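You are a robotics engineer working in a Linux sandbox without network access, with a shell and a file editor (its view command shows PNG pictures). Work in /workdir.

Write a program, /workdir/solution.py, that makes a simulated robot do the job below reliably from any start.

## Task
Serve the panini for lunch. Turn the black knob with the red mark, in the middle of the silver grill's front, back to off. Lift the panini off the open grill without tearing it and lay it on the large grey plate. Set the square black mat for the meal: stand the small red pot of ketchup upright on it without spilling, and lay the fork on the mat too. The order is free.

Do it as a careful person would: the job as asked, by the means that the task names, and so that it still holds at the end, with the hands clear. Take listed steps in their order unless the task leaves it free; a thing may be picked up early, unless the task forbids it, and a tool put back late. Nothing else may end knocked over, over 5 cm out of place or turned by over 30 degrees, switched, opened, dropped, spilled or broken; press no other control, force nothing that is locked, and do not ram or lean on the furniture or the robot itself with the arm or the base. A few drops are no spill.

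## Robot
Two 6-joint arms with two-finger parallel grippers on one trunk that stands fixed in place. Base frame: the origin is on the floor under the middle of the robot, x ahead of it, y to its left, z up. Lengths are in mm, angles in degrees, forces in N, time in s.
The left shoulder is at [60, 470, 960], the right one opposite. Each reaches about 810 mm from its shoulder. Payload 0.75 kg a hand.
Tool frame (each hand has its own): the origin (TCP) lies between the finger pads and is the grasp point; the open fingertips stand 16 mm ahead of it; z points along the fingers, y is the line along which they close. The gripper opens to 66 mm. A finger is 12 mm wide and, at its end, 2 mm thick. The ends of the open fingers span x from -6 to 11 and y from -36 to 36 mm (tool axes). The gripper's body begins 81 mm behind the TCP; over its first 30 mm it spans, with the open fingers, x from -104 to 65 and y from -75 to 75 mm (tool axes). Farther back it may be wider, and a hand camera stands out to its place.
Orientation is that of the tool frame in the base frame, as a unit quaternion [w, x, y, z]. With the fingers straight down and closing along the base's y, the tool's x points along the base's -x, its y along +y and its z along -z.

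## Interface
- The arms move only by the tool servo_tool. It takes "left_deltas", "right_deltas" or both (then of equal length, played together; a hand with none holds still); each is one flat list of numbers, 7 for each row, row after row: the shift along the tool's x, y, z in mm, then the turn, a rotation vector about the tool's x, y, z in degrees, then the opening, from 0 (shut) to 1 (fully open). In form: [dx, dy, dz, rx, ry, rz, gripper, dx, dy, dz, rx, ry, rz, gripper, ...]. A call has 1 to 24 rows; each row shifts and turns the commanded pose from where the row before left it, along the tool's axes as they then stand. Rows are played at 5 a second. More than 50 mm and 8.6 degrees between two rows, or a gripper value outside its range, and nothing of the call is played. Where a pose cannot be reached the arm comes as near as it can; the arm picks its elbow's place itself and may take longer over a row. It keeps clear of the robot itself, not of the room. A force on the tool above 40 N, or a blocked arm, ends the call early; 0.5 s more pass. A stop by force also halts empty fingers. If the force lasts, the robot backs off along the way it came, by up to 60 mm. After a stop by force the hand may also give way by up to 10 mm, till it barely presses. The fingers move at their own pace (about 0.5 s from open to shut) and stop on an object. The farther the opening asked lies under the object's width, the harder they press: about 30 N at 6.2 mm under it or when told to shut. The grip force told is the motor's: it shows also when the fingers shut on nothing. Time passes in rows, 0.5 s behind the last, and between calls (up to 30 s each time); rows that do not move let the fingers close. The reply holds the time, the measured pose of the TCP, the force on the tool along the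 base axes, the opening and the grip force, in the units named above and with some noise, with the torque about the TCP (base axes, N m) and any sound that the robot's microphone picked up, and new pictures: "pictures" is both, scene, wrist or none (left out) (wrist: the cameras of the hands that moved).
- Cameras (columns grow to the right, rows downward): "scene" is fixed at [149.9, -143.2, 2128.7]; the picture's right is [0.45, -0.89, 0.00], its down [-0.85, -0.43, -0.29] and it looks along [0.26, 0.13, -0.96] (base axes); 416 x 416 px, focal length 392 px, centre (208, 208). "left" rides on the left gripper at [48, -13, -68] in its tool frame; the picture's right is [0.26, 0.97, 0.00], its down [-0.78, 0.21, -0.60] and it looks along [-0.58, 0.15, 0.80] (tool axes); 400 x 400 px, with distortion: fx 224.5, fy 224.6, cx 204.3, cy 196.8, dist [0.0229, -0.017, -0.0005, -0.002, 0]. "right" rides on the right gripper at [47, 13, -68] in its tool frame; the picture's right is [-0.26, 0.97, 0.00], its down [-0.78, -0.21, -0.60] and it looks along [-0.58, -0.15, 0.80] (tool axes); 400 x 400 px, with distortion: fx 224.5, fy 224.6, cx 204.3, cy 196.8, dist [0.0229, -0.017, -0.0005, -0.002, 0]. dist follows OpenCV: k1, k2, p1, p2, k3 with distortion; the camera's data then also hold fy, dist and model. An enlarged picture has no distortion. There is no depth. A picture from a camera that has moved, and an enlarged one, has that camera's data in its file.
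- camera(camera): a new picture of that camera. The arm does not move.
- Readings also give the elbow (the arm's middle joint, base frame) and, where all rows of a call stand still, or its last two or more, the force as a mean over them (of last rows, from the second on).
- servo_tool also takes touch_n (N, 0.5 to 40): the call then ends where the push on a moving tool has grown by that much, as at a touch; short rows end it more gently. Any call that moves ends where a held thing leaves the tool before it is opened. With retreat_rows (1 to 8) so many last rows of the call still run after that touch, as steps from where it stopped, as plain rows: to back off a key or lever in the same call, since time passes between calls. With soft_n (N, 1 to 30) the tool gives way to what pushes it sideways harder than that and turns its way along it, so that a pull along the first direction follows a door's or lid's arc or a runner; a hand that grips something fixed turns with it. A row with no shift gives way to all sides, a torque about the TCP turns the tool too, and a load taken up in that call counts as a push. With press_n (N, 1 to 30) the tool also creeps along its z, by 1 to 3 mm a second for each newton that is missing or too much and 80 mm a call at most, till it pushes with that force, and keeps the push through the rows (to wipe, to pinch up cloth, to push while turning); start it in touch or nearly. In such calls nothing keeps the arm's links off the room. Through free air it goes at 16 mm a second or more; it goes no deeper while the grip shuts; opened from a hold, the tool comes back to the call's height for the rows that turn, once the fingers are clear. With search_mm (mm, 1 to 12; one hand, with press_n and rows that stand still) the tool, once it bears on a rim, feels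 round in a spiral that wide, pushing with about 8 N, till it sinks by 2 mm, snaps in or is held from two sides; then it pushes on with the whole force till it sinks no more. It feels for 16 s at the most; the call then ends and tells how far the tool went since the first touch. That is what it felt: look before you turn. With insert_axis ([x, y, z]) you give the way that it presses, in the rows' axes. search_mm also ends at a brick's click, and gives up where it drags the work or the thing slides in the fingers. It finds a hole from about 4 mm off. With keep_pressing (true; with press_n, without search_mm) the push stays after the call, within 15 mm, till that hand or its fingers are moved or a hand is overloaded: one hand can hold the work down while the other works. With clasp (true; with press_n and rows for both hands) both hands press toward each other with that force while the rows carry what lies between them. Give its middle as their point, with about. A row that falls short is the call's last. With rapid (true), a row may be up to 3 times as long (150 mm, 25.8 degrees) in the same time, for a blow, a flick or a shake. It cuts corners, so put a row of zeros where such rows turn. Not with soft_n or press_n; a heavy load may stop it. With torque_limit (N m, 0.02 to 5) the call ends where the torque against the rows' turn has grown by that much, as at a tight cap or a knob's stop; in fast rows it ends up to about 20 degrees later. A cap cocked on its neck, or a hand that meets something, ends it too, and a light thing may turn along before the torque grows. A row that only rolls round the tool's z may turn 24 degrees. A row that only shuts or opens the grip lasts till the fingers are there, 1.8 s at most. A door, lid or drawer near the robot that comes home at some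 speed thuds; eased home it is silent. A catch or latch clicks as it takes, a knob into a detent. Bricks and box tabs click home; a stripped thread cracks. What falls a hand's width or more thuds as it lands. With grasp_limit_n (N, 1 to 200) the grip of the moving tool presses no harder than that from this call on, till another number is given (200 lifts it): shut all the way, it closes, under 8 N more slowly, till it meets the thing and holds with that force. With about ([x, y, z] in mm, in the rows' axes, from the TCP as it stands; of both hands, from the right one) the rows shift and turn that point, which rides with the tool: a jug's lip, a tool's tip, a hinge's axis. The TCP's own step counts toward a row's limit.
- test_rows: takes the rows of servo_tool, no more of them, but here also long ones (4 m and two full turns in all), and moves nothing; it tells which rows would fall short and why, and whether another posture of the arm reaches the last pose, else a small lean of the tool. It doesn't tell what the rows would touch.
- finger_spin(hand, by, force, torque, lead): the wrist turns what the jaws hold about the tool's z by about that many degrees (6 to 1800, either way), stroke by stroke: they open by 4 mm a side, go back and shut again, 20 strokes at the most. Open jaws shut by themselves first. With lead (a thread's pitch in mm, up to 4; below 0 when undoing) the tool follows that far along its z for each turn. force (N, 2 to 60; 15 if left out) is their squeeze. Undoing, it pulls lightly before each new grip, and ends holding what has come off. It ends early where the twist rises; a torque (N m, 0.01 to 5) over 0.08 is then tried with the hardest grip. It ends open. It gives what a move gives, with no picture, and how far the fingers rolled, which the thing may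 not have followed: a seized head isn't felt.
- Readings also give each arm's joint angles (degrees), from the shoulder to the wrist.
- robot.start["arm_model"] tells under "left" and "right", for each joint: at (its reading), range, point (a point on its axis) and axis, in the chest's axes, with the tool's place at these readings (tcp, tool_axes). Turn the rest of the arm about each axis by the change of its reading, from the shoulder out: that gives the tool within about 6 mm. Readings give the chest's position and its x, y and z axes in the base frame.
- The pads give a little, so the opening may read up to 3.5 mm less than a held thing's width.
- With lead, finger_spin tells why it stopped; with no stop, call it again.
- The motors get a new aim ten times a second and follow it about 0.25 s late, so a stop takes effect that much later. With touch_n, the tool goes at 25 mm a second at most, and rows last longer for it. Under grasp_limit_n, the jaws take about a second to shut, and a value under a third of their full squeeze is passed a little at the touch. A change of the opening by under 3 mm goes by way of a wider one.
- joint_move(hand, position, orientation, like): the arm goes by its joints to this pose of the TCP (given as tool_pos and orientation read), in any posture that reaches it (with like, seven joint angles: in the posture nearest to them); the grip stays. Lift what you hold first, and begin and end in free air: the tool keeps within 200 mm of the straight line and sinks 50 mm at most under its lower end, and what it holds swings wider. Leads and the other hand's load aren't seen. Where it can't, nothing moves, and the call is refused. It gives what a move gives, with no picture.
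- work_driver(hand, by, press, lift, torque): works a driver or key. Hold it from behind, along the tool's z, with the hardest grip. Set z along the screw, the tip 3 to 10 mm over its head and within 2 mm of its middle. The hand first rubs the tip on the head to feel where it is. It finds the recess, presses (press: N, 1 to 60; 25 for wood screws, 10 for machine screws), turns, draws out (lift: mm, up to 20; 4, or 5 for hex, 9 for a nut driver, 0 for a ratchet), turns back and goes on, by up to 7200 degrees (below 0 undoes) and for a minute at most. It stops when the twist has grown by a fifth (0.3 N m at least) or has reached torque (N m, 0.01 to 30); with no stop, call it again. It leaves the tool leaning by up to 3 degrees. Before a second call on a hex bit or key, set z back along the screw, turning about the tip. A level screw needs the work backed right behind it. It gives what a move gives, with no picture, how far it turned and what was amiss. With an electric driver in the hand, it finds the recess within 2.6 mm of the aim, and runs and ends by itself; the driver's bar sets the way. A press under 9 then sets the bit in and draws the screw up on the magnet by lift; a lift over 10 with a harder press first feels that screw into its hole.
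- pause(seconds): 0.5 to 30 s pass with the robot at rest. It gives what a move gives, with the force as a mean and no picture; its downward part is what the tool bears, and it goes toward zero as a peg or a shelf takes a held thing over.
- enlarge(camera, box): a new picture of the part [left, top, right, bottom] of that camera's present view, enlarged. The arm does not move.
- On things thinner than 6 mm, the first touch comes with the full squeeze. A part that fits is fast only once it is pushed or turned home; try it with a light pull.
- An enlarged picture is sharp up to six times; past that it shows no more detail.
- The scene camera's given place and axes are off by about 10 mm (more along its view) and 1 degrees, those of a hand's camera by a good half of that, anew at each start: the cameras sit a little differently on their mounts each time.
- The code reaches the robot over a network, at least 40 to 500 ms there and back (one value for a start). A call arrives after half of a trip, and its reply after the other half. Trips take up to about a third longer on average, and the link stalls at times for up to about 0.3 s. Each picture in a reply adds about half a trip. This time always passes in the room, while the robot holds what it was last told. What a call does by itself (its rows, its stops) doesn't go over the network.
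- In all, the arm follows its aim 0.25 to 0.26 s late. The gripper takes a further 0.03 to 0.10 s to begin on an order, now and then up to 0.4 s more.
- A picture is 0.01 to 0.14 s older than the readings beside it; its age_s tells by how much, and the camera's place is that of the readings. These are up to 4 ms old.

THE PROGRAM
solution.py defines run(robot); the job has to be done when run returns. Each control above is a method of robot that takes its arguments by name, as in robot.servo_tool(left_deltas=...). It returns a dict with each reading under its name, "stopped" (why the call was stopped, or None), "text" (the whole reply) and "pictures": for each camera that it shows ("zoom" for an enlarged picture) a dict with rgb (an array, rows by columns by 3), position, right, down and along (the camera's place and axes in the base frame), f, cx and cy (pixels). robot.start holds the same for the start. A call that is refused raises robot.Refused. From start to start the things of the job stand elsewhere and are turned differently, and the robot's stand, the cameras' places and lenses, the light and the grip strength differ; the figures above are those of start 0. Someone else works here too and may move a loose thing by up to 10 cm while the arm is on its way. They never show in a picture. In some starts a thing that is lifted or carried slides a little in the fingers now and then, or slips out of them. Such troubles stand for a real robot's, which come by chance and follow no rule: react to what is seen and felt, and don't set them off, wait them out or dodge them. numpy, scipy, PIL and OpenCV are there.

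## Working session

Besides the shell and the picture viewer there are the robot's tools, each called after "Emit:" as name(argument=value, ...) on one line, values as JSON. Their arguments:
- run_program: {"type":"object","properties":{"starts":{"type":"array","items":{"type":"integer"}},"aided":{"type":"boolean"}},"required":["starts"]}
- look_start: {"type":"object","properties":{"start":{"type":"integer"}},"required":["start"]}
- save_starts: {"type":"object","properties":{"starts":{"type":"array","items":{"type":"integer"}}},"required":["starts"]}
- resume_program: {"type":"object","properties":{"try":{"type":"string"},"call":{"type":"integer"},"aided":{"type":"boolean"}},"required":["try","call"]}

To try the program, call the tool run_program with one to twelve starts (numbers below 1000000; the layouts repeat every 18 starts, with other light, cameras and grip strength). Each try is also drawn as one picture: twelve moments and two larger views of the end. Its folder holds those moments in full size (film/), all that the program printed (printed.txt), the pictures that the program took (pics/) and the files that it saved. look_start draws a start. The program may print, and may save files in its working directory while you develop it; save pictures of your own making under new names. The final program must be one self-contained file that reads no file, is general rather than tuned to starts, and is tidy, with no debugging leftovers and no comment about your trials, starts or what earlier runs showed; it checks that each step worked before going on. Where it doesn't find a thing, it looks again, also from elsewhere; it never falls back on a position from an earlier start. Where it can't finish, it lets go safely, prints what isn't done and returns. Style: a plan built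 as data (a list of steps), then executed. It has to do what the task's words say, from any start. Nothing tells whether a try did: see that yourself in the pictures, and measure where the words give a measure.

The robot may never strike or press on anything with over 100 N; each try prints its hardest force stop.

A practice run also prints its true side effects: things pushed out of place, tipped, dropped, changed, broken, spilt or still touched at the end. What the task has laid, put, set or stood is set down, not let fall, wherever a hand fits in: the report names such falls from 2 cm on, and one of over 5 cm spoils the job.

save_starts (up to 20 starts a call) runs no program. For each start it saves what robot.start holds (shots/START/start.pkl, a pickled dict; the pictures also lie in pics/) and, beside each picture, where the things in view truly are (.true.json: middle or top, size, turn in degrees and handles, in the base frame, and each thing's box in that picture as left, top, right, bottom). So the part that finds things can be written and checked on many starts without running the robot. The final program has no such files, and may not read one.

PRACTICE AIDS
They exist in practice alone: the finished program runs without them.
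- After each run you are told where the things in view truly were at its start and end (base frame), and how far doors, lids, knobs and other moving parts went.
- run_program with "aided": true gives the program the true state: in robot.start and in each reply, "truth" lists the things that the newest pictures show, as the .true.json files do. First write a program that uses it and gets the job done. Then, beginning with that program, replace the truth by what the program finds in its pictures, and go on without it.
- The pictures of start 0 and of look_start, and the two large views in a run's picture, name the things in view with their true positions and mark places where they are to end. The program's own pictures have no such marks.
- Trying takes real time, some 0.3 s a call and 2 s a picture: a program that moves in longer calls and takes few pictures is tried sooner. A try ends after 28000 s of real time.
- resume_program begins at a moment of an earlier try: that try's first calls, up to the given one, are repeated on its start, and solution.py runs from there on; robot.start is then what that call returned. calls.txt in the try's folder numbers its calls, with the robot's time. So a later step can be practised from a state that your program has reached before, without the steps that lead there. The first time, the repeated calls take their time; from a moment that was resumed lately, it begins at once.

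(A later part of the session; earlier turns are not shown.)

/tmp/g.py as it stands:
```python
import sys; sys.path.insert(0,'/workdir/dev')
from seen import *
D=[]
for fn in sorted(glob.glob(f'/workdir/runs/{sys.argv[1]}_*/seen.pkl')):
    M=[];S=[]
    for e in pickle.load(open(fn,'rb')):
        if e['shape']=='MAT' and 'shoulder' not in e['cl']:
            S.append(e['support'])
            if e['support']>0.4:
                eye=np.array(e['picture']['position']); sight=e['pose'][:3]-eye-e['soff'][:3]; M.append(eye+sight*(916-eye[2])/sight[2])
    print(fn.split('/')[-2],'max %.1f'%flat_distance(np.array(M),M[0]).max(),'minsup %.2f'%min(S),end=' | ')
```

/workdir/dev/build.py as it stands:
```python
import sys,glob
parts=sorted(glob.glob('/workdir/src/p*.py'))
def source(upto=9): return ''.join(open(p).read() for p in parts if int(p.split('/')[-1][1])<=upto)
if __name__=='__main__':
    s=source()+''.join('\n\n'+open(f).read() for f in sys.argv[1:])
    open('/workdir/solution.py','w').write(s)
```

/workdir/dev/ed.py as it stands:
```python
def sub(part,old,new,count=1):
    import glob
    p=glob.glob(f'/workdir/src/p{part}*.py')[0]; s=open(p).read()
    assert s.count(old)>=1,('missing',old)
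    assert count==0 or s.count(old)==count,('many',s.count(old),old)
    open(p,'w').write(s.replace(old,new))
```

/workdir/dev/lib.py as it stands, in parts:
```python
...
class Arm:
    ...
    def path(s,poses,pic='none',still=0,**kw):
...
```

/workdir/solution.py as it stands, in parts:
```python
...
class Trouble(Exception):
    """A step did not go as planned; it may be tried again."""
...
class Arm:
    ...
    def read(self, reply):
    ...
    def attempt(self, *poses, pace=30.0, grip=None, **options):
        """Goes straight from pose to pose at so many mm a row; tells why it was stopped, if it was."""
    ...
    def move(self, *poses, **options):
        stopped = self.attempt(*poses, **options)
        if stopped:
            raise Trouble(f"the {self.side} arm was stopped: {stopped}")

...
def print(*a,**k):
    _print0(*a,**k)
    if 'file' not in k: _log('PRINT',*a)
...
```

Emit:
run_program(starts=[108,109,110,111,112,113,114,115,116,117,118,119])

```text
start 108: the program ran to its end; ended at 235 s after 207 calls; force stops 0; side effects: none; picture: runs/037_start108/film.png
truly, at the start (base frame, mm): function dial middle [672.0, -299.0, 957.0], turned to 80.5 degrees (shut 0.0, open 80.0); panini middle [768.0, -368.0, 1024.0]; dinner plate middle [439.0, -227.0, 922.0], turned -101.0 degrees; ramekin middle [348.0, 83.0, 933.0], turned 9.0 degrees; table mat top [571.0, 156.0, 916.0], turned -90.0 degrees; fork middle [532.0, 470.0, 921.0], turned 38.0 degrees; plastic board middle [550.0, 700.0, 915.0], turned 0.0 degrees
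truly, at the end (base frame, mm): function dial middle [672.0, -299.0, 957.0], turned to -0.3 degrees (shut 0.0, open 80.0); panini middle [417.0, -230.0, 937.0]; dinner plate middle [439.0, -227.0, 922.0], turned -101.0 degrees; ramekin middle [526.0, 119.0, 939.0], turned 13.0 degrees; table mat top [571.0, 156.0, 916.0], turned -90.0 degrees; fork middle [583.0, 242.0, 927.0], turned -1.0 degrees
truly, parts that move: function dial turns from 0 (shut) to 80 (open) degrees: 80.5 at the start, -3 to 80.5 on the way, -0.3 at the end; heat dial turns from 0 (shut) to 216 (open) degrees: 216 at the start, 216 to 216 on the way, 216 at the end; drip drawer slides from 0 (shut) to 95 (open) mm: 0 at the start, 0 to 0 on the way, 0 at the end; upper grill plate turns from 0 (shut) to 21 (open) degrees: 3.7 at the start, 2.9 to 3.7 on the way, 2.9 at the end; top right drawer unit drawer slides from 0 (shut) to 475 (open) mm: 0 at the start, 0 to 0 on the way, 0 at the end; grill lid turns from 0 (shut) to 90 (open) degrees: 90 at the start, 90 to 90 on the way, 90 at the end; microwave timer dial turns from 0 (shut) to 300 (open) degrees: 0 at the start, 0 to 0 on the way, 0 at the end; microwave power dial turns from 0 (shut) to 180 (open) degrees: 180 at the start, 180 to 180 on the way, 180 at the end
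The panini is served.

start 109: the program ran to its end; ended at 225 s after 211 calls; force stops 0; side effects: none; picture: runs/037_start109/film.png
truly, at the start (base frame, mm): function dial middle [622.0, -349.0, 957.0], turned to 80.5 degrees (shut 0.0, open 80.0); panini middle [718.0, -418.0, 1024.0]; dinner plate middle [430.0, -187.0, 922.0], turned -175.0 degrees; ramekin middle [377.0, 177.0, 933.0], turned -178.0 degrees; table mat top [618.0, 229.0, 916.0], turned 179.0 degrees; fork middle [344.0, 428.0, 921.0], turned 154.0 degrees; plastic board middle [500.0, 650.0, 915.0], turned 0.0 degrees
truly, at the end (base frame, mm): panini middle [445.0, -181.0, 936.0]; dinner plate middle [430.0, -187.0, 922.0], turned -175.0 degrees; ramekin middle [562.0, 194.0, 939.0], turned -176.0 degrees; table mat top [618.0, 229.0, 916.0], turned 179.0 degrees; fork middle [611.0, 303.0, 927.0], turned 178.0 degrees; plastic board middle [500.0, 650.0, 915.0], turned 0.0 degrees
truly, parts that move: function dial turns from 0 (shut) to 80 (open) degrees: 80.5 at the start, -0.6 to 80.5 on the way, -0.5 at the end; heat dial turns from 0 (shut) to 216 (open) degrees: 216 at the start, 216 to 216 on the way, 216 at the end; drip drawer slides from 0 (shut) to 95 (open) mm: 0 at the start, 0 to 0 on the way, 0 at the end; upper grill plate turns from 0 (shut) to 21 (open) degrees: 3.7 at the start, 2.8 to 3.7 on the way, 2.8 at the end; grill lid turns from 0 (shut) to 90 (open) degrees: 90 at the start, 90 to 90 on the way, 90 at the end; microwave power dial turns from 0 (shut) to 180 (open) degrees: 180 at the start, 180 to 180 on the way, 180 at the end; microwave timer dial turns from 0 (shut) to 300 (open) degrees: 0 at the start, 0 to 0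 on the way, 0 at the end; left cabinet drawer slides from 0 (shut) to 475 (open) mm: 0 at the start, 0 to 0 on the way, 0 at the end
The panini is served.

start 110: the program ran to its end; ended at 220 s after 203 calls; force stops 0; side effects: none; picture: runs/037_start110/film.png
truly, at the start (base frame, mm): function dial middle [622.0, -398.0, 957.0], turned to 80.5 degrees (shut 0.0, open 80.0); panini middle [718.0, -468.0, 1024.0]; dinner plate middle [381.0, -282.0, 922.0], turned 80.0 degrees; ramekin middle [332.0, 108.0, 933.0], turned 122.0 degrees; table mat top [560.0, 80.0, 916.0], turned -90.0 degrees; fork middle [500.0, 320.0, 921.0], turned -180.0 degrees; plastic board middle [500.0, 600.0, 915.0], turned 0.0 degrees
truly, at the end (base frame, mm): function dial middle [622.0, -398.0, 957.0], turned to -0.3 degrees (shut 0.0, open 80.0); panini middle [363.0, -284.0, 937.0]; dinner plate middle [381.0, -282.0, 922.0], turned 80.0 degrees; ramekin middle [526.0, 59.0, 939.0], turned 113.0 degrees; table mat top [560.0, 80.0, 916.0], turned -90.0 degrees; fork middle [554.0, 175.0, 927.0], turned -179.0 degrees; plastic board middle [500.0, 600.0, 915.0], turned 0.0 degrees
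truly, parts that move: function dial turns from 0 (shut) to 80 (open) degrees: 80.5 at the start, -2.8 to 80.5 on the way, -0.3 at the end; heat dial turns from 0 (shut) to 216 (open) degrees: 216 at the start, 216 to 216 on the way, 216 at the end; upper grill plate turns from 0 (shut) to 21 (open) degrees: 3.7 at the start, 2.8 to 3.7 on the way, 2.8 at the end; grill lid turns from 0 (shut) to 90 (open) degrees: 90 at the start, 90 to 90 on the way, 90 at the end; kettle switch turns from 0 (shut) to 14 (open) degrees: 0 at the start, 0 to 0 on the way, 0 at the end; microwave power dial turns from 0 (shut) to 180 (open) degrees: 180 at the start, 180 to 180 on the way, 180 at the end; microwave timer dial turns from 0 (shut) to 300 (open) degrees: 0 at the start, 0 to 0 on the way, 0 at the end; microwave door turns from 0 (shut) to 100 (open) degrees: 0 at the start, 0 to 0 on the way, 0 at the end
The panini is served.

start 111: the program ran to its end; ended at 261 s after 210 calls; force stops 0; side effects: none; picture: runs/037_start111/film.png
truly, at the start (base frame, mm): function dial middle [622.0, -299.0, 957.0], turned to 80.5 degrees (shut 0.0, open 80.0); panini middle [718.0, -368.0, 1024.0]; dinner plate middle [394.0, -169.0, 922.0], turned 84.0 degrees; ramekin middle [320.0, 214.0, 933.0], turned -1.0 degrees; table mat top [586.0, 177.0, 916.0], turned 4.0 degrees; fork middle [500.0, 475.0, 921.0], turned 37.0 degrees; plastic board middle [500.0, 700.0, 915.0], turned 0.0 degrees
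truly, at the end (base frame, mm): function dial middle [622.0, -299.0, 957.0], turned to -0.6 degrees (shut 0.0, open 80.0); panini middle [407.0, -170.0, 936.0]; dinner plate middle [394.0, -169.0, 922.0], turned 84.0 degrees; ramekin middle [539.0, 137.0, 939.0], turned 10.0 degrees; table mat top [586.0, 177.0, 916.0], turned 4.0 degrees; fork middle [582.0, 251.0, 927.0], turned 3.0 degrees; plastic board middle [500.0, 700.0, 915.0], turned 0.0 degrees
truly, parts that move: function dial turns from 0 (shut) to 80 (open) degrees: 80.5 at the start, -0.7 to 80.5 on the way, -0.6 at the end; heat dial turns from 0 (shut) to 216 (open) degrees: 216 at the start, 216 to 216 on the way, 216 at the end; drip drawer slides from 0 (shut) to 95 (open) mm: 0 at the start, 0 to 0 on the way, 0 at the end; upper grill plate turns from 0 (shut) to 21 (open) degrees: 3.7 at the start, 2.9 to 3.7 on the way, 2.9 at the end; grill lid turns from 0 (shut) to 90 (open) degrees: 90 at the start, 90 to 90 on the way, 90 at the end; top right drawer unit drawer slides from 0 (shut) to 475 (open) mm: 0 at the start, 0 to 0 on the way, 0 at the end; middle cabinet drawer slides from 0 (shut) to 475 (open) mm: 0 at the start, 0 to 0 on the way, 0 at the end; kettle switch turns from 0 (shut) to 14 (open) degrees: 0 at the start, 0 to 0 on the way, 0 at the end
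The panini is served.

start 112: the program ran to its end; ended at 253 s after 204 calls; force stops 0; side effects: none; picture: runs/037_start112/film.png
truly, at the start (base frame, mm): function dial middle [622.0, -248.0, 957.0], turned to 80.5 degrees (shut 0.0, open 80.0); panini middle [718.0, -318.0, 1024.0]; dinner plate middle [398.0, -157.0, 922.0], turned 81.0 degrees; ramekin middle [348.0, 227.0, 933.0], turned -179.0 degrees; table mat top [560.0, 230.0, 916.0], turned -90.0 degrees; fork middle [418.0, 490.0, 921.0], turned -77.0 degrees; heat dial middle [622.0, -320.0, 956.0], turned to 216.0 degrees (shut 0.0, open 216.0); plastic board middle [500.0, 750.0, 915.0], turned 0.0 degrees; top right drawer unit drawer middle [492.0, -490.0, 778.0], slid to 0.0 (shut 0.0, open 475.0); table mat middle [560.0, 230.0, 913.0], turned -90.0 degrees
truly, at the end (base frame, mm): function dial middle [622.0, -248.0, 957.0], turned to -0.4 degrees (shut 0.0, open 80.0); panini middle [377.0, -162.0, 937.0]; dinner plate middle [398.0, -157.0, 922.0], turned 81.0 degrees; ramekin middle [521.0, 193.0, 939.0], turned -174.0 degrees; table mat top [560.0, 230.0, 916.0], turned -90.0 degrees; fork middle [557.0, 318.0, 927.0], turned -1.0 degrees; plastic board middle [500.0, 750.0, 915.0], turned 0.0 degrees
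truly, parts that move: function dial turns from 0 (shut) to 80 (open) degrees: 80.5 at the start, -0.5 to 80.5 on the way, -0.4 at the end; heat dial turns from 0 (shut) to 216 (open) degrees: 216 at the start, 216 to 216 on the way, 216 at the end; top right drawer unit drawer slides from 0 (shut) to 475 (open) mm: 0 at the start, 0 to 0 on the way, 0 at the end; drip drawer slides from 0 (shut) to 95 (open) mm: 0 at the start, 0 to 0 on the way, 0 at the end; upper grill plate turns from 0 (shut) to 21 (open) degrees: 3.7 at the start, 2.9 to 3.7 on the way, 2.9 at the end; grill lid turns from 0 (shut) to 90 (open) degrees: 90 at the start, 90 to 90 on the way, 90 at the end; microwave power dial turns from 0 (shut) to 180 (open) degrees: 180 at the start, 180 to 180 on the way, 180 at the end; microwave timer dial turns from 0 (shut) to 300 (open) degrees: 0 at the start, 0 to 0 on the way, 0 at the end
The panini is served.

start 113: the program ran to its end; ended at 304 s after 219 calls; force stops 0; side effects: none; picture: runs/037_start113/film.png
truly, at the start (base frame, mm): function dial middle [622.0, -248.0, 957.0], turned to 80.5 degrees (shut 0.0, open 80.0); panini middle [718.0, -318.0, 1024.0]; dinner plate middle [422.0, -96.0, 922.0], turned -81.0 degrees; ramekin middle [336.0, 273.0, 933.0], turned 131.0 degrees; table mat top [610.0, 266.0, 916.0], turned 8.0 degrees; fork middle [353.0, 528.0, 921.0], turned -150.0 degrees; heat dial middle [622.0, -320.0, 956.0], turned to 216.0 degrees (shut 0.0, open 216.0); top right drawer unit drawer middle [492.0, -490.0, 778.0], slid to 0.0 (shut 0.0, open 475.0)
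truly, at the end (base frame, mm): function dial middle [622.0, -248.0, 957.0], turned to -0.3 degrees (shut 0.0, open 80.0); panini middle [436.0, -88.0, 936.0]; dinner plate middle [422.0, -96.0, 922.0], turned -81.0 degrees; ramekin middle [582.0, 225.0, 939.0], turned 132.0 degrees; table mat top [609.0, 266.0, 916.0], turned 8.0 degrees; fork middle [596.0, 342.0, 927.0], turned -174.0 degrees; plastic board middle [500.0, 750.0, 915.0], turned 0.0 degrees
truly, parts that move: function dial turns from 0 (shut) to 80 (open) degrees: 80.5 at the start, -2.3 to 80.5 on the way, -0.3 at the end; heat dial turns from 0 (shut) to 216 (open) degrees: 216 at the start, 216 to 216 on the way, 216 at the end; top right drawer unit drawer slides from 0 (shut) to 475 (open) mm: 0 at the start, 0 to 0 on the way, 0 at the end; drip drawer slides from 0 (shut) to 95 (open) mm: 0 at the start, 0 to 0 on the way, 0 at the end; upper grill plate turns from 0 (shut) to 21 (open) degrees: 3.7 at the start, 2.8 to 3.7 on the way, 2.8 at the end; grill lid turns from 0 (shut) to 90 (open) degrees: 90 at the start, 90 to 90 on the way, 90 at the end; middle cabinet drawer slides from 0 (shut) to 475 (open) mm: 0 at the start, 0 to 0 on the way, 0 at the end; kettle switch turns from 0 (shut) to 14 (open) degrees: 0 at the start, 0 to 0 on the way, 0 at the end
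The panini is served.

start 114: the program ran to its end; ended at 221 s after 211 calls; force stops 0; side effects: none; picture: runs/037_start114/film.png
truly, at the start (base frame, mm): function dial middle [622.0, -248.0, 957.0], turned to 80.5 degrees (shut 0.0, open 80.0); panini middle [718.0, -318.0, 1024.0]; dinner plate middle [420.0, -164.0, 922.0], turned -93.0 degrees; ramekin middle [301.0, 265.0, 933.0], turned 166.0 degrees; table mat top [571.0, 258.0, 916.0], turned -159.0 degrees; fork middle [494.0, 529.0, 921.0], turned 178.0 degrees; heat dial middle [622.0, -320.0, 956.0], turned to 216.0 degrees (shut 0.0, open 216.0); top right drawer unit drawer middle [492.0, -490.0, 778.0], slid to 0.0 (shut 0.0, open 475.0); table mat middle [571.0, 258.0, 913.0], turned -159.0 degrees
truly, at the end (base frame, mm): function dial middle [622.0, -248.0, 957.0], turned to -0.6 degrees (shut 0.0, open 80.0); panini middle [434.0, -160.0, 936.0]; dinner plate middle [420.0, -164.0, 922.0], turned -93.0 degrees; ramekin middle [537.0, 197.0, 939.0], turned 179.0 degrees; table mat top [571.0, 258.0, 916.0], turned -159.0 degrees; fork middle [536.0, 337.0, 927.0], turned -159.0 degrees; plastic board middle [500.0, 750.0, 915.0], turned 0.0 degrees
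truly, parts that move: function dial turns from 0 (shut) to 80 (open) degrees: 80.5 at the start, -0.7 to 80.5 on the way, -0.6 at the end; heat dial turns from 0 (shut) to 216 (open) degrees: 216 at the start, 216 to 216 on the way, 216 at the end; top right drawer unit drawer slides from 0 (shut) to 475 (open) mm: 0 at the start, 0 to 0 on the way, 0 at the end; drip drawer slides from 0 (shut) to 95 (open) mm: 0 at the start, 0 to 0 on the way, 0 at the end; upper grill plate turns from 0 (shut) to 21 (open) degrees: 3.7 at the start, 2.9 to 3.7 on the way, 2.9 at the end; grill lid turns from 0 (shut) to 90 (open) degrees: 90 at the start, 90 to 90 on the way, 90 at the end; middle cabinet drawer slides from 0 (shut) to 475 (open) mm: 0 at the start, 0 to 0 on the way, 0 at the end; kettle switch turns from 0 (shut) to 14 (open) degrees: 0 at the start, 0 to 0 on the way, 0 at the end
The panini is served.

start 115: the program ran to its end; ended at 240 s after 211 calls; force stops 0; side effects: none; picture: runs/037_start115/film.png
truly, at the start (base frame, mm): function dial middle [622.0, -298.0, 957.0], turned to 80.5 degrees (shut 0.0, open 80.0); panini middle [718.0, -368.0, 1024.0]; dinner plate middle [375.0, -228.0, 922.0], turned -1.0 degrees; ramekin middle [300.0, 90.0, 933.0], turned -2.0 degrees; table mat top [560.0, 180.0, 916.0], turned -90.0 degrees; fork middle [512.0, 461.0, 921.0], turned 126.0 degrees; plastic board middle [500.0, 700.0, 915.0], turned 0.0 degrees
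truly, at the end (base frame, mm): function dial middle [622.0, -298.0, 957.0], turned to -0.4 degrees (shut 0.0, open 80.0); panini middle [360.0, -230.0, 936.0]; dinner plate middle [375.0, -228.0, 922.0], turned -1.0 degrees; ramekin middle [538.0, 152.0, 939.0], turned 3.0 degrees; table mat top [559.0, 180.0, 916.0], turned -90.0 degrees; fork middle [559.0, 276.0, 927.0], turned -179.0 degrees; plastic board middle [500.0, 700.0, 915.0], turned 0.0 degrees
truly, parts that move: function dial turns from 0 (shut) to 80 (open) degrees: 80.5 at the start, -1.9 to 80.5 on the way, -0.4 at the end; heat dial turns from 0 (shut) to 216 (open) degrees: 216 at the start, 216 to 216 on the way, 216 at the end; drip drawer slides from 0 (shut) to 95 (open) mm: 0 at the start, 0 to 0 on the way, 0 at the end; upper grill plate turns from 0 (shut) to 21 (open) degrees: 3.7 at the start, 2.9 to 3.7 on the way, 2.9 at the end; middle cabinet drawer slides from 0 (shut) to 475 (open) mm: 0 at the start, 0 to 0 on the way, 0 at the end; grill lid turns from 0 (shut) to 90 (open) degrees: 90 at the start, 90 to 90 on the way, 90 at the end; microwave power dial turns from 0 (shut) to 180 (open) degrees: 180 at the start, 180 to 180 on the way, 180 at the end; left cabinet drawer slides from 0 (shut) to 475 (open) mm: 0 at the start, 0 to 0 on the way, 0 at the end
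The panini is served.

start 116: the program ran to its end; ended at 226 s after 212 calls; force stops 0; side effects: none; picture: runs/037_start116/film.png
truly, at the start (base frame, mm): function dial middle [622.0, -299.0, 957.0], turned to 80.5 degrees (shut 0.0, open 80.0); panini middle [718.0, -368.0, 1024.0]; dinner plate middle [400.0, -247.0, 922.0], turned 21.0 degrees; ramekin middle [301.0, 88.0, 933.0], turned 6.0 degrees; table mat top [584.0, 133.0, 916.0], turned -2.0 degrees; fork middle [420.0, 410.0, 921.0], turned 33.0 degrees; plastic board middle [500.0, 700.0, 915.0], turned 0.0 degrees
truly, at the end (base frame, mm): function dial middle [622.0, -299.0, 957.0], turned to -0.6 degrees (shut 0.0, open 80.0); panini middle [415.0, -247.0, 936.0]; dinner plate middle [400.0, -247.0, 922.0], turned 21.0 degrees; ramekin middle [535.0, 101.0, 939.0], turned 16.0 degrees; table mat top [584.0, 133.0, 916.0], turned -2.0 degrees; fork middle [581.0, 210.0, 927.0], turned -1.0 degrees; plastic board middle [500.0, 700.0, 915.0], turned 0.0 degrees
truly, parts that move: function dial turns from 0 (shut) to 80 (open) degrees: 80.5 at the start, -1.4 to 80.5 on the way, -0.6 at the end; heat dial turns from 0 (shut) to 216 (open) degrees: 216 at the start, 216 to 216 on the way, 216 at the end; drip drawer slides from 0 (shut) to 95 (open) mm: 0 at the start, 0 to 0 on the way, 0 at the end; upper grill plate turns from 0 (shut) to 21 (open) degrees: 3.7 at the start, 2.9 to 3.7 on the way, 2.9 at the end; grill lid turns from 0 (shut) to 90 (open) degrees: 90 at the start, 90 to 90 on the way, 90 at the end; top right drawer unit drawer slides from 0 (shut) to 475 (open) mm: 0 at the start, 0 to 0 on the way, 0 at the end; microwave power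 dial turns from 0 (shut) to 180 (open) degrees: 180 at the start, 180 to 180 on the way, 180 at the end; microwave timer dial turns from 0 (shut) to 300 (open) degrees: 0 at the start, 0 to 0 on the way, 0 at the end
The panini is served.

start 117: the program ran to its end; ended at 280 s after 239 calls; force stops 0; side effects: none; picture: runs/037_start117/film.png
truly, at the start (base frame, mm): function dial middle [622.0, -248.0, 957.0], turned to 80.5 degrees (shut 0.0, open 80.0); panini middle [718.0, -318.0, 1024.0]; dinner plate middle [421.0, -127.0, 922.0], turned -51.0 degrees; ramekin middle [306.0, 208.0, 933.0], turned -134.0 degrees; table mat top [560.0, 230.0, 916.0], turned -90.0 degrees; fork middle [520.0, 511.0, 921.0], turned -134.0 degrees; heat dial middle [622.0, -320.0, 956.0], turned to 216.0 degrees (shut 0.0, open 216.0); plastic board middle [500.0, 750.0, 915.0], turned 0.0 degrees; top right drawer unit drawer middle [492.0, -490.0, 778.0], slid to 0.0 (shut 0.0, open 475.0); table mat middle [560.0, 230.0, 913.0], turned -90.0 degrees
truly, at the end (base frame, mm): function dial middle [622.0, -248.0, 957.0], turned to -0.3 degrees (shut 0.0, open 80.0); panini middle [401.0, -135.0, 937.0]; dinner plate middle [421.0, -127.0, 922.0], turned -51.0 degrees; ramekin middle [517.0, 194.0, 939.0], turned -137.0 degrees; table mat top [560.0, 230.0, 916.0], turned -90.0 degrees; fork middle [561.0, 312.0, 927.0], turned -180.0 degrees; plastic board middle [500.0, 750.0, 915.0], turned 0.0 degrees
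truly, parts that move: function dial turns from 0 (shut) to 80 (open) degrees: 80.5 at the start, -0.4 to 80.5 on the way, -0.3 at the end; heat dial turns from 0 (shut) to 216 (open) degrees: 216 at the start, 216 to 216 on the way, 216 at the end; top right drawer unit drawer slides from 0 (shut) to 475 (open) mm: 0 at the start, 0 to 0 on the way, 0 at the end; drip drawer slides from 0 (shut) to 95 (open) mm: 0 at the start, 0 to 0 on the way, 0 at the end; upper grill plate turns from 0 (shut) to 21 (open) degrees: 3.7 at the start, 2.9 to 3.7 on the way, 2.9 at the end; middle cabinet drawer slides from 0 (shut) to 475 (open) mm: 0 at the start, 0 to 0 on the way, 0 at the end; grill lid turns from 0 (shut) to 90 (open) degrees: 90 at the start, 90 to 90 on the way, 90 at the end; second right drawer unit drawer slides from 0 (shut) to 475 (open) mm: 0 at the start, 0 to 0 on the way, 0 at the end
stand the pot of ketchup on the mat: the pot has sunk in the fingers
The panini is served.

start 118: the program ran to its end; ended at 234 s after 213 calls; force stops 0; side effects: none; picture: runs/037_start118/film.png
truly, at the start (base frame, mm): function dial middle [622.0, -298.0, 957.0], turned to 80.5 degrees (shut 0.0, open 80.0); panini middle [718.0, -368.0, 1024.0]; dinner plate middle [412.0, -220.0, 922.0], turned 77.0 degrees; ramekin middle [319.0, 94.0, 933.0], turned 25.0 degrees; table mat top [580.0, 132.0, 916.0], turned 3.0 degrees; fork middle [381.0, 466.0, 921.0], turned -147.0 degrees; plastic board middle [500.0, 700.0, 915.0], turned 0.0 degrees
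truly, at the end (base frame, mm): function dial middle [622.0, -298.0, 957.0], turned to -0.7 degrees (shut 0.0, open 80.0); panini middle [390.0, -224.0, 937.0]; dinner plate middle [412.0, -220.0, 922.0], turned 77.0 degrees; ramekin middle [527.0, 80.0, 939.0], turned 34.0 degrees; table mat top [580.0, 132.0, 916.0], turned 3.0 degrees; fork middle [572.0, 204.0, 927.0], turned -178.0 degrees; plastic board middle [500.0, 700.0, 915.0], turned 0.0 degrees
truly, parts that move: function dial turns from 0 (shut) to 80 (open) degrees: 80.5 at the start, -0.8 to 80.5 on the way, -0.7 at the end; heat dial turns from 0 (shut) to 216 (open) degrees: 216 at the start, 216 to 216 on the way, 216 at the end; upper grill plate turns from 0 (shut) to 21 (open) degrees: 3.7 at the start, 2.8 to 3.7 on the way, 2.8 at the end; grill lid turns from 0 (shut) to 90 (open) degrees: 90 at the start, 90 to 90 on the way, 90 at the end; top right drawer unit drawer slides from 0 (shut) to 475 (open) mm: 0 at the start, 0 to 0 on the way, 0 at the end; middle cabinet drawer slides from 0 (shut) to 475 (open) mm: 0 at the start, 0 to 0 on the way, 0 at the end; kettle switch turns from 0 (shut) to 14 (open) degrees: 0 at the start, 0 to 0 on the way, 0 at the end; second right drawer unit drawer slides from 0 (shut) to 475 (open) mm: 0 at the start, 0 to 0 on the way, 0 at the end
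The panini is served.

start 119: the program ran to its end; ended at 242 s after 207 calls; force stops 0; side effects: none; picture: runs/037_start119/film.png
truly, at the start (base frame, mm): function dial middle [672.0, -248.0, 957.0], turned to 80.5 degrees (shut 0.0, open 80.0); panini middle [768.0, -318.0, 1024.0]; dinner plate middle [470.0, -93.0, 922.0], turned -80.0 degrees; ramekin middle [364.0, 202.0, 933.0], turned -77.0 degrees; table mat top [610.0, 230.0, 916.0], turned -90.0 degrees; fork middle [574.0, 527.0, 921.0], turned -135.0 degrees; plastic board middle [550.0, 750.0, 915.0], turned 0.0 degrees; heat dial middle [672.0, -320.0, 956.0], turned to 216.0 degrees (shut 0.0, open 216.0); top right drawer unit drawer middle [542.0, -490.0, 778.0], slid to 0.0 (shut 0.0, open 475.0)
truly, at the end (base frame, mm): function dial middle [672.0, -248.0, 957.0], turned to -0.8 degrees (shut 0.0, open 80.0); panini middle [483.0, -98.0, 936.0]; dinner plate middle [470.0, -93.0, 922.0], turned -80.0 degrees; ramekin middle [561.0, 183.0, 939.0], turned -68.0 degrees; table mat top [610.0, 230.0, 916.0], turned -90.0 degrees; fork middle [625.0, 301.0, 927.0], turned 178.0 degrees; plastic board middle [550.0, 750.0, 915.0], turned 0.0 degrees
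truly, parts that move: function dial turns from 0 (shut) to 80 (open) degrees: 80.5 at the start, -1 to 80.5 on the way, -0.8 at the end; heat dial turns from 0 (shut) to 216 (open) degrees: 216 at the start, 216 to 216 on the way, 216 at the end; top right drawer unit drawer slides from 0 (shut) to 475 (open) mm: 0 at the start, 0 to 0 on the way, 0 at the end; drip drawer slides from 0 (shut) to 95 (open) mm: 0 at the start, 0 to 0 on the way, 0 at the end; upper grill plate turns from 0 (shut) to 21 (open) degrees: 3.7 at the start, 2.9 to 3.7 on the way, 2.9 at the end; grill lid turns from 0 (shut) to 90 (open) degrees: 90 at the start, 90 to 90 on the way, 90 at the end; kettle switch turns from 0 (shut) to 14 (open) degrees: 0 at the start, 0 to 0 on the way, 0 at the end; microwave power dial turns from 0 (shut) to 180 (open) degrees: 180 at the start, 180 to 180 on the way, 180 at the end
The panini is served.
```

```bash
cd /workdir; python dev/sumlog.py 037; python /tmp/g.py 037; echo; cp solution.py good_037_debug.py; rm -rf src_v5; cp -r src src_v5; grep -n -B14 -A30 "has sunk" runs/037_start117/log.txt | cut -c1-150
```

```text
108 K79 t:36.4 K38 t:8.3 K0 d s:33.8 p:7.5 p:6.2 sink8
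109 K79 t:35.8 K38 t:8.5 K0 d s:33.3>31.6 p:7.8 p:6.0 sink5
110 K79 t:35.7 K38 t:8.6 K0 d s:34.8>32.9 p:7.1 p:6.6 sink4
111 K79 t:36.2 K38 t:8.7 K0 d s:32.4 p:7.0 p:6.1 sink8
112 K81 t:36.2 K38 t:8.7 K1 d s:33.6>31.1 p:6.8 p:5.9 sink10
113 K80 t:36.1 K39 t:8.4 K2 d s:33.4>30.5 p:7.3 p:5.1 sink8
114 K80 t:36.1 K38 t:8.9 K0 d s:32.0 p:7.5 p:4.8 sink7
115 K80 t:36.1 K39 t:8.8 K1 d s:32.9 p:6.6 p:5.6 sink3
116 K81 t:36.1 K38 t:8.4 K0 d s:33.4>30.9 p:6.4 p:6.3 sink2
117 K80 t:36.0 K38 t:8.3 K0 d s:34.4 p:7.3 p:5.1 sink22 ! the pot has sunk in the fingers!>0.1 p:4.8 sink7
118 K80 t:36.1 K37 t:8.5 K-1 d s:33.9>30.9 p:7.2 p:6.3 sink3
119 K80 t:36.2 K38 t:8.6 K-1 d s:33.9>30.9 p:6.2 p:5.7 sink4
037_start108 max 0.4 minsup 0.77 | 037_start109 max 9.6 minsup 0.72 | 037_start110 max 0.8 minsup 0.84 | 037_start111 max 0.8 minsup 0.84 | 037_start112 max 0.7 minsup 0.77 | 037_start113 max 1.8 minsup 0.88 | 037_start114 max 0.6 minsup 0.83 | 037_start115 max 2.4 minsup 0.78 | 037_start116 max 0.5 minsup 0.84 | 037_start117 max 0.6 minsup 0.81 | 037_start118 max 0.7 minsup 0.77 | 037_start119 max 0.4 minsup 0.84 | 
129-160 210.7    SEE#58 POT hand 0.76 [304.1 202.4 910.5   0. ] from [303. 202. 910.   0.] offs [ 1.2  0.6 -0.5 -3.5  0.8 -2. ] 0.1s
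130-160 210.7    SEE#59 POT hand 0.76 [304.1 202.4 910.5   0. ] from [303. 202. 910.   0.] offs [ 1.2  0.6 -0.5 -3.5  0.8 -2. ] 0.1s
131-161 212.1 l put_on_mat:1175 [261. 194. 991. -60.  70.   0.] off [-0.4  2.1 -1.7] w 36.1/36 g 0.1 F [-6. 12. -4.] 
132-162 213.7 l put_on_mat:1176 [267. 182. 953. -60.  70.   0.] off [-1.4  1.2 -0.5] w 36.1/36 g 0.0 F [ 3. -1.  9.] 
133-163 214.9 l put_on_mat:1181 [267. 182. 953. -60.  70.   0.] off [-1.4  0.8 -0.9] w 5.1/0 g 24.1 F [ 1. -5. 12.] 
134-164 214.9    SEE#60 MAT scene 1.00 [555.3 220.4 915.9 -89.6] from [550. 218. 916.   0.] offs [-0.  -0.  13.3  0.   0.   0. ] 0.3s
135-167 218.1 l carry:1155 [267. 182. 987. -60.  70.   0.] off [-2.1  2.  -4.2] w 5.1/0 g 23.8 F [ -2.  -2. -13.] 
136-168 218.1    SINK 1
137-169 218.1    SEE#61 MAT scene 1.00 [555.2 220.4 915.9 -89.7] from [550. 218. 916.   0.] offs [-0.  -0.  13.2  0.   0.   0. ] 0.1s
138-170 220.0 l carry:1155 [294. 180. 987. -60.  70.   0.] off [-1.6  1.6 -2.3] w 4.7/0 g 24.0 F [-10.  11.  -8.] 
139-171 220.0    SINK 5
140-172 220.0    SEE#62 MAT scene 1.00 [555.2 220.4 915.9  90.3] from [550. 218. 916.   0.] offs [ 0.  -0.  13.2  0.  -0.  -0. ] 0.1s
141-173 221.8 l carry:1155 [321. 179. 987. -60.  70.   0.] off [-0.8  1.4 -0.2] w 0.1/0 g 18.5 F [-10.   9.  -5.] 
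142-174 221.8    SINK 22
143:174 221.8 PRINT stand the pot of ketchup on the mat: the pot has sunk in the fingers
144-175 223.2 l let_go:1233 [321. 179. 987. -60.  70.   0.] off [-0.5  1.4 -0.5] w 19.8/20 g 0.1 F [-11.   9.  -6.] 
145-176 224.9 l let_go:1234 [ 313.  193. 1034.  -60.   70.    0.] off [-1.2  1.  -1.6] w 19.8/20 g 0.1 F [  1.  -1. -10.] 
146-177 226.4 l let_go:1235 [ 313.  193. 1100.  -60.   70.    0.] off [-0.4  1.6 -5.1] w 19.8/20 g 0.0 F [ -4.   5. -10.] 
147-178 230.0 l park:656 [ 200.  680. 1190.   50.   90.    0.] off [-0.  -0.8 -2.3] w 65.6/66 g 0.1 F [ -6.  -8. -14.] 
148-188 230.0    SEE#63 PLATE scene 0.88 [ 419.  -138.2  916.9    0. ] from [540.   0. 917.   0.] offs [-0.   0.   9.9  0.  -0.  -0. ] 0.1s
149-188 230.0    SEE#64 PANINI scene 1.00 [ 398.8 -143.5  916.9  -21.5] from [ 416. -137.  917.    0.] offs [ 0.   0.   7.4  0.  -0.  -0. ] 0.5s
150-188 230.0    SEE#65 MAT scene 1.00 [555.4 220.3 915.9 -89.6] from [540.   0. 916.   0.] offs [-0. -0. 14.  0. -0. -0.] 0.7s
151-188 230.0    SEE#66 POT scene 1.00 [337.1 193.7 909.9   0. ] from [540.   0. 910.   0.] offs [-0.  -0.   9.7  0.  -0.   0. ] 0.7s
152-188 230.0    SEE#67 FORK scene 1.10 [554.  300.  910.  181.4] from [540.   0. 910.   0.] offs [0. 0. 0. 0. 0. 0.] 11.8s
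153-189 242.1 l close_in:1123 [ 252.  286. 1093.  -44.   70.    0.] off [-2.4  1.8  2.7] w 65.6/66 g 0.0 F [ 2. -0.  8.] 
154-191 243.2    SEE#68 POT hand 0.72 [339.2 197.2 909.5   0. ] from [344. 198. 910.   0.] offs [ 1.2  0.8 -1.1 -3.4  1.4 -1.9] 0.0s
155-192 245.1 l close_in:1130 [ 264.  243. 1054.  -60.   70.    0.] off [-1.   2.4 -1.3] w 65.6/66 g 0.0 F [ 1. -0.  8.] 
156-194 246.3    SEE#69 POT hand 0.77 [340.5 198.4 910.1   0. ] from [339. 197. 910.   0.] offs [ 1.2  0.8 -1.  -3.5  1.3 -1.9] 0.0s
157-194 246.3    SEE#70 POT hand 0.77 [340.5 198.4 910.1   0. ] from [339. 197. 910.   0.] offs [ 1.2  0.8 -1.  -3.5  1.3 -1.9] 0.0s
158-195 247.6 l close_in:1130 [ 282.  217. 1001.  -60.   70.    0.] off [-3.9  0.6  0.8] w 65.6/66 g 0.1 F [2. 0. 8.] 
159-197 248.8    SEE#71 POT hand 0.78 [342.2 198.8 910.3   0. ] from [341. 198. 910.   0.] offs [ 1.2  0.7 -0.7 -3.5  0.9 -1.8] 0.0s
160-197 248.8    SEE#72 POT hand 0.78 [342.2 198.8 910.3   0. ] from [341. 198. 910.   0.] offs [ 1.2  0.7 -0.7 -3.5  0.9 -1.8] 0.0s
161-198 250.1 l put_on_mat:1175 [299. 190. 991. -60.  70.   0.] off [-2.2  1.9 -1. ] w 36.0/36 g 0.1 F [-7. 11. -4.] 
162-199 251.8 l put_on_mat:1176 [305. 178. 953. -60.  70.   0.] off [-1.7  0.8  0.1] w 36.0/36 g 0.2 F [ 2. -2.  8.] 
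163-200 253.0 l put_on_mat:1181 [305. 178. 953. -60.  70.   0.] off [-2.1  1.  -0.4] w 4.8/0 g 24.0 F [1. 1. 7.] 
164-201 253.0    SEE#73 MAT scene 1.00 [555.2 220.4 915.9  90.3] from [550. 218. 916.   0.] offs [ 0.  -0.  13.2  0.   0.  -0. ] 0.1s
165-204 256.2 l carry:1155 [305. 178. 987. -60.  70.   0.] off [-2.8  0.8 -4.8] w 4.8/0 g 24.1 F [ -1.  -1. -14.] 
166-205 256.2    SINK 7
167-206 256.2    SEE#74 MAT scene 0.98 [555.2 220.4 915.9  90.3] from [550. 218. 916.   0.] offs [ 0.  -0.  13.3  0.  -0.  -0. ] 0.1s
168-207 258.2 l carry:1155 [335. 177. 987. -60.  70.   0.] off [-2.3  2.7 -3.2] w 4.8/0 g 23.9 F [-12.  10.  -8.] 
169-208 258.2    SINK 7
170-209 258.2    SEE#75 MAT scene 0.88 [555.2 220.4 915.9  90.3] from [550. 218. 916.   0.] offs [-0.  -0.  13.3  0.   0.  -0. ] 0.1s
171-210 259.9 l carry:1155 [365. 175. 987. -60.  70.   0.] off [-2.8  2.3 -3.5] w 4.8/0 g 24.6 F [-12.  10.  -8.] 
172-211 259.9    SINK 7
173-212 259.9    SEE#76 MAT scene 0.89 [555.4 220.5 915.9 -89.6] from [550. 218. 916.   0.] offs [-0.  -0.  13.5  0.  -0.   0. ] 0.1s
```

View /workdir/runs/037_start117/film.png

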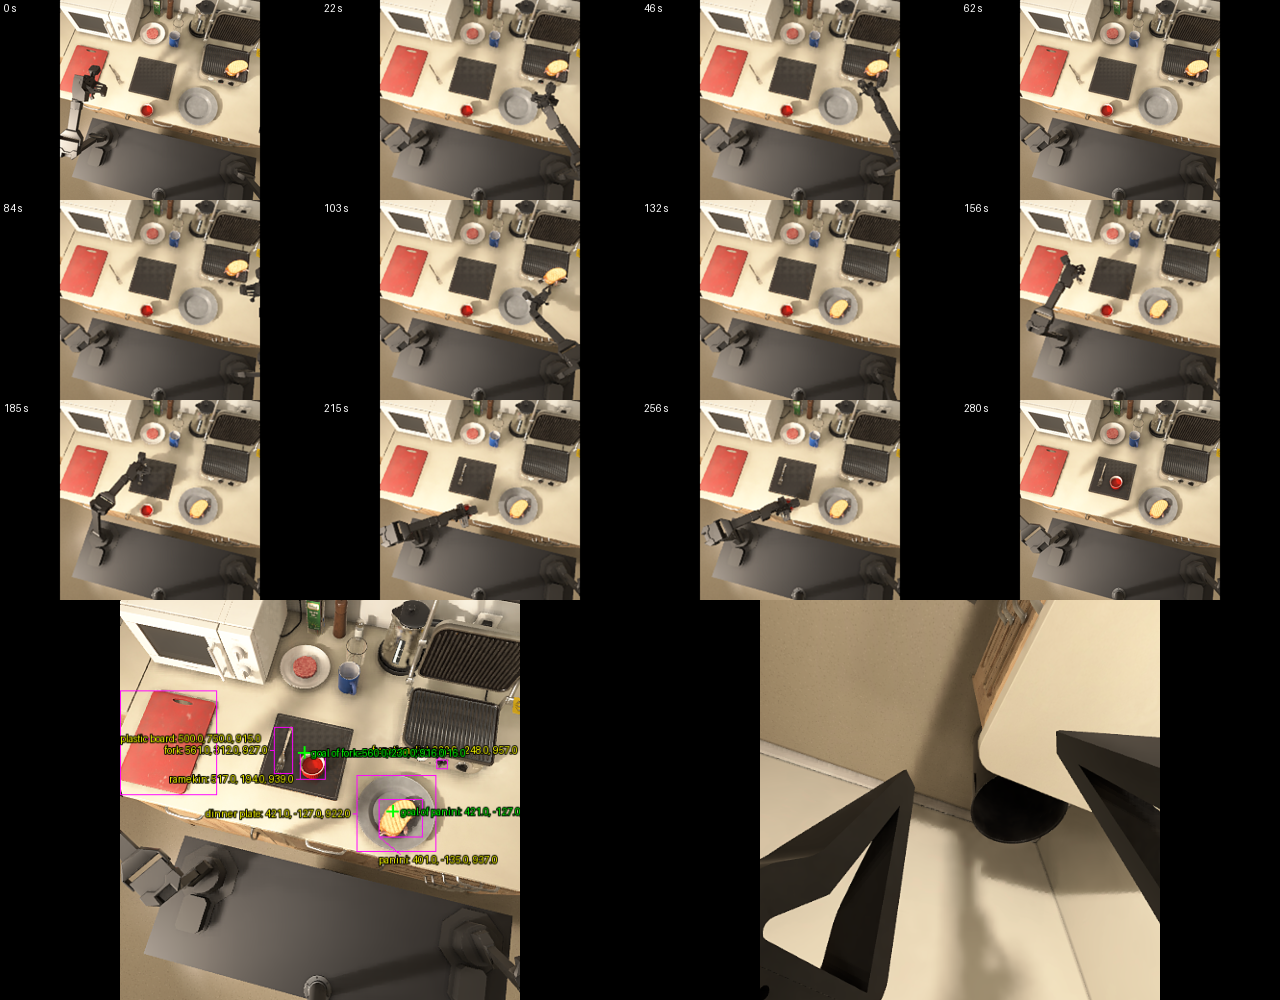

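```bash
cd /workdir; cat > /tmp/e.py <<'EOF'
import sys; sys.path.insert(0,'/workdir/dev')
from ed import sub
sub(5,'''    def move(self, *poses, **options):
        stopped = self.attempt(*poses, **options)
        if stopped:
            raise Trouble(f"the {self.side} arm was stopped: {stopped}")
''','''    def move(self, *poses, **options):
        was_full = self.full
        stopped = self.attempt(*poses, **options)
        if stopped:
            raise Trouble(f"the {self.side} arm was stopped: {stopped}")
        if was_full and self.grip == 0 and not self.full:
            raise Trouble(f"the {self.side} hand has lost what it held")
''')
sub(5,'''    def command_for(self, joints):''','''    @property
    def full(self):
        return self.grip == 0 and self.opening > 1.5

    def command_for(self, joints):''')
sub(9,"    if arm.grip == 0 and arm.opening > 1.5:\n","    if arm.full:\n")
sub(8,"    if not 1.5 < arm.opening < 20:\n","    if not arm.full or arm.opening > 20:\n")
sub(7,"        if arm.opening > 2:\n","        if arm.full:\n")
EOF
python /tmp/e.py; python dev/build.py; awk 'length>120' solution.py | head; python -m pyflakes solution.py 2>&1 | head; python - <<'EOF'
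import ast,re
s=open('/workdir/solution.py').read(); t=ast.parse(s)
names=set()
for n in ast.walk(t):
    if isinstance(n,(ast.FunctionDef,ast.ClassDef)): names.add(n.name)
    if isinstance(n,ast.Name) and isinstance(n.ctx,ast.Store): names.add(n.id)
    if isinstance(n,ast.Attribute) and isinstance(n.ctx,ast.Store): names.add(n.attr)
    if isinstance(n,ast.arg): names.add(n.arg)
print('used once:',[n for n in names if len(re.findall(r'\b%s\b'%n,s))<2])
print('suspicious:',re.findall(r'(?i)\b(open\(|truth|pickle|debug|trial|start \d+|earlier run|TODO)',s))
print(len(s.split('\n')),'lines')
EOF
grep -n "print(" solution.py; grep -n "#" solution.py | grep -v -- "-----"
```

```text
python3.13: No module named pyflakes
used once: []
suspicious: []
1268 lines
721:    def footprint(self, poses):
728:        own, own_radii = self.footprint(self.pose)
1078:    middles, radii = thing.footprint(np.linspace(start, ends, 12))
1091:    middles, radii = thing.footprint(spots)
1206:    discs = thing.footprint(pose)
1255:            print(f"{step.name}: {trouble}")
1267:    print("Not done: " + "; ".join(undone) if undone else "The panini is served.")
219:    span: float                 # how far to each side the two levels are compared in a search
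220:    facing: np.ndarray = None   # seen only from the side to which this points
226:    cell: float                 # grain of the search
227:    error: float = 0.0          # how true its edges are
228:    period: float = 360.0       # it looks the same when turned by so much; 0 if it is round
229:    twin: float = 0.0           # and nearly the same when turned by so much
230:    detail: Callable = None     # rates what a search has found, where the edges are too faint for a fit
325:    support: float              # the share of the shape's edges that the picture bears out
412:PANEL_AXES = turn([0, 10, 0]) @ [[0, 0, -1], [1, 0, 0], [0, 1, 0]]     # left, up and out of the grill's front
413:KNOB = np.array([-122.0, 1.0, -48.3])                                   # from the middle of the grill plate
491:CLEAR = 1100.0      # at this height the hand passes over all that it works with
684:        self.offsets = 0.96 * self.offsets      # they change with the posture, so older looks count for less
713:    level: float                # height of its frame: its foot, or the surface on which things lie
714:    top: float                  # its height over the counter
715:    discs: list                 # its footprint, as x and radius of discs along its length
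716:    pose: np.ndarray = None     # as the arm that looked at it last has measured it
717:    in_scene: np.ndarray = None  # as the scene camera saw it last
718:    doubted: np.ndarray = None  # where the scene camera saw it and no hand has
769:        eye = view.stand(view.offsets)[0]   # one and the same for all things, whatever their fits make of it
1094:    if thing is kitchen.fork:       # it leaves the pot a way to the middle
1139:        rival = recognise(view, thing.shape, before, 110, 10)     # it must not be seen better a little way off
1141:        if thing is kitchen.fork:   # from close by its ends are not well seen
1185:    if thing is kitchen.fork:       # off the counter, on which the fingertips would catch
1238:        arm.attempt(shifted(arm.pose, -5 * UP))     # takes up the joints' friction, which would pass for a touch
1264:    for step in PLAN * 2:   # the second round sees to it that all still holds
```

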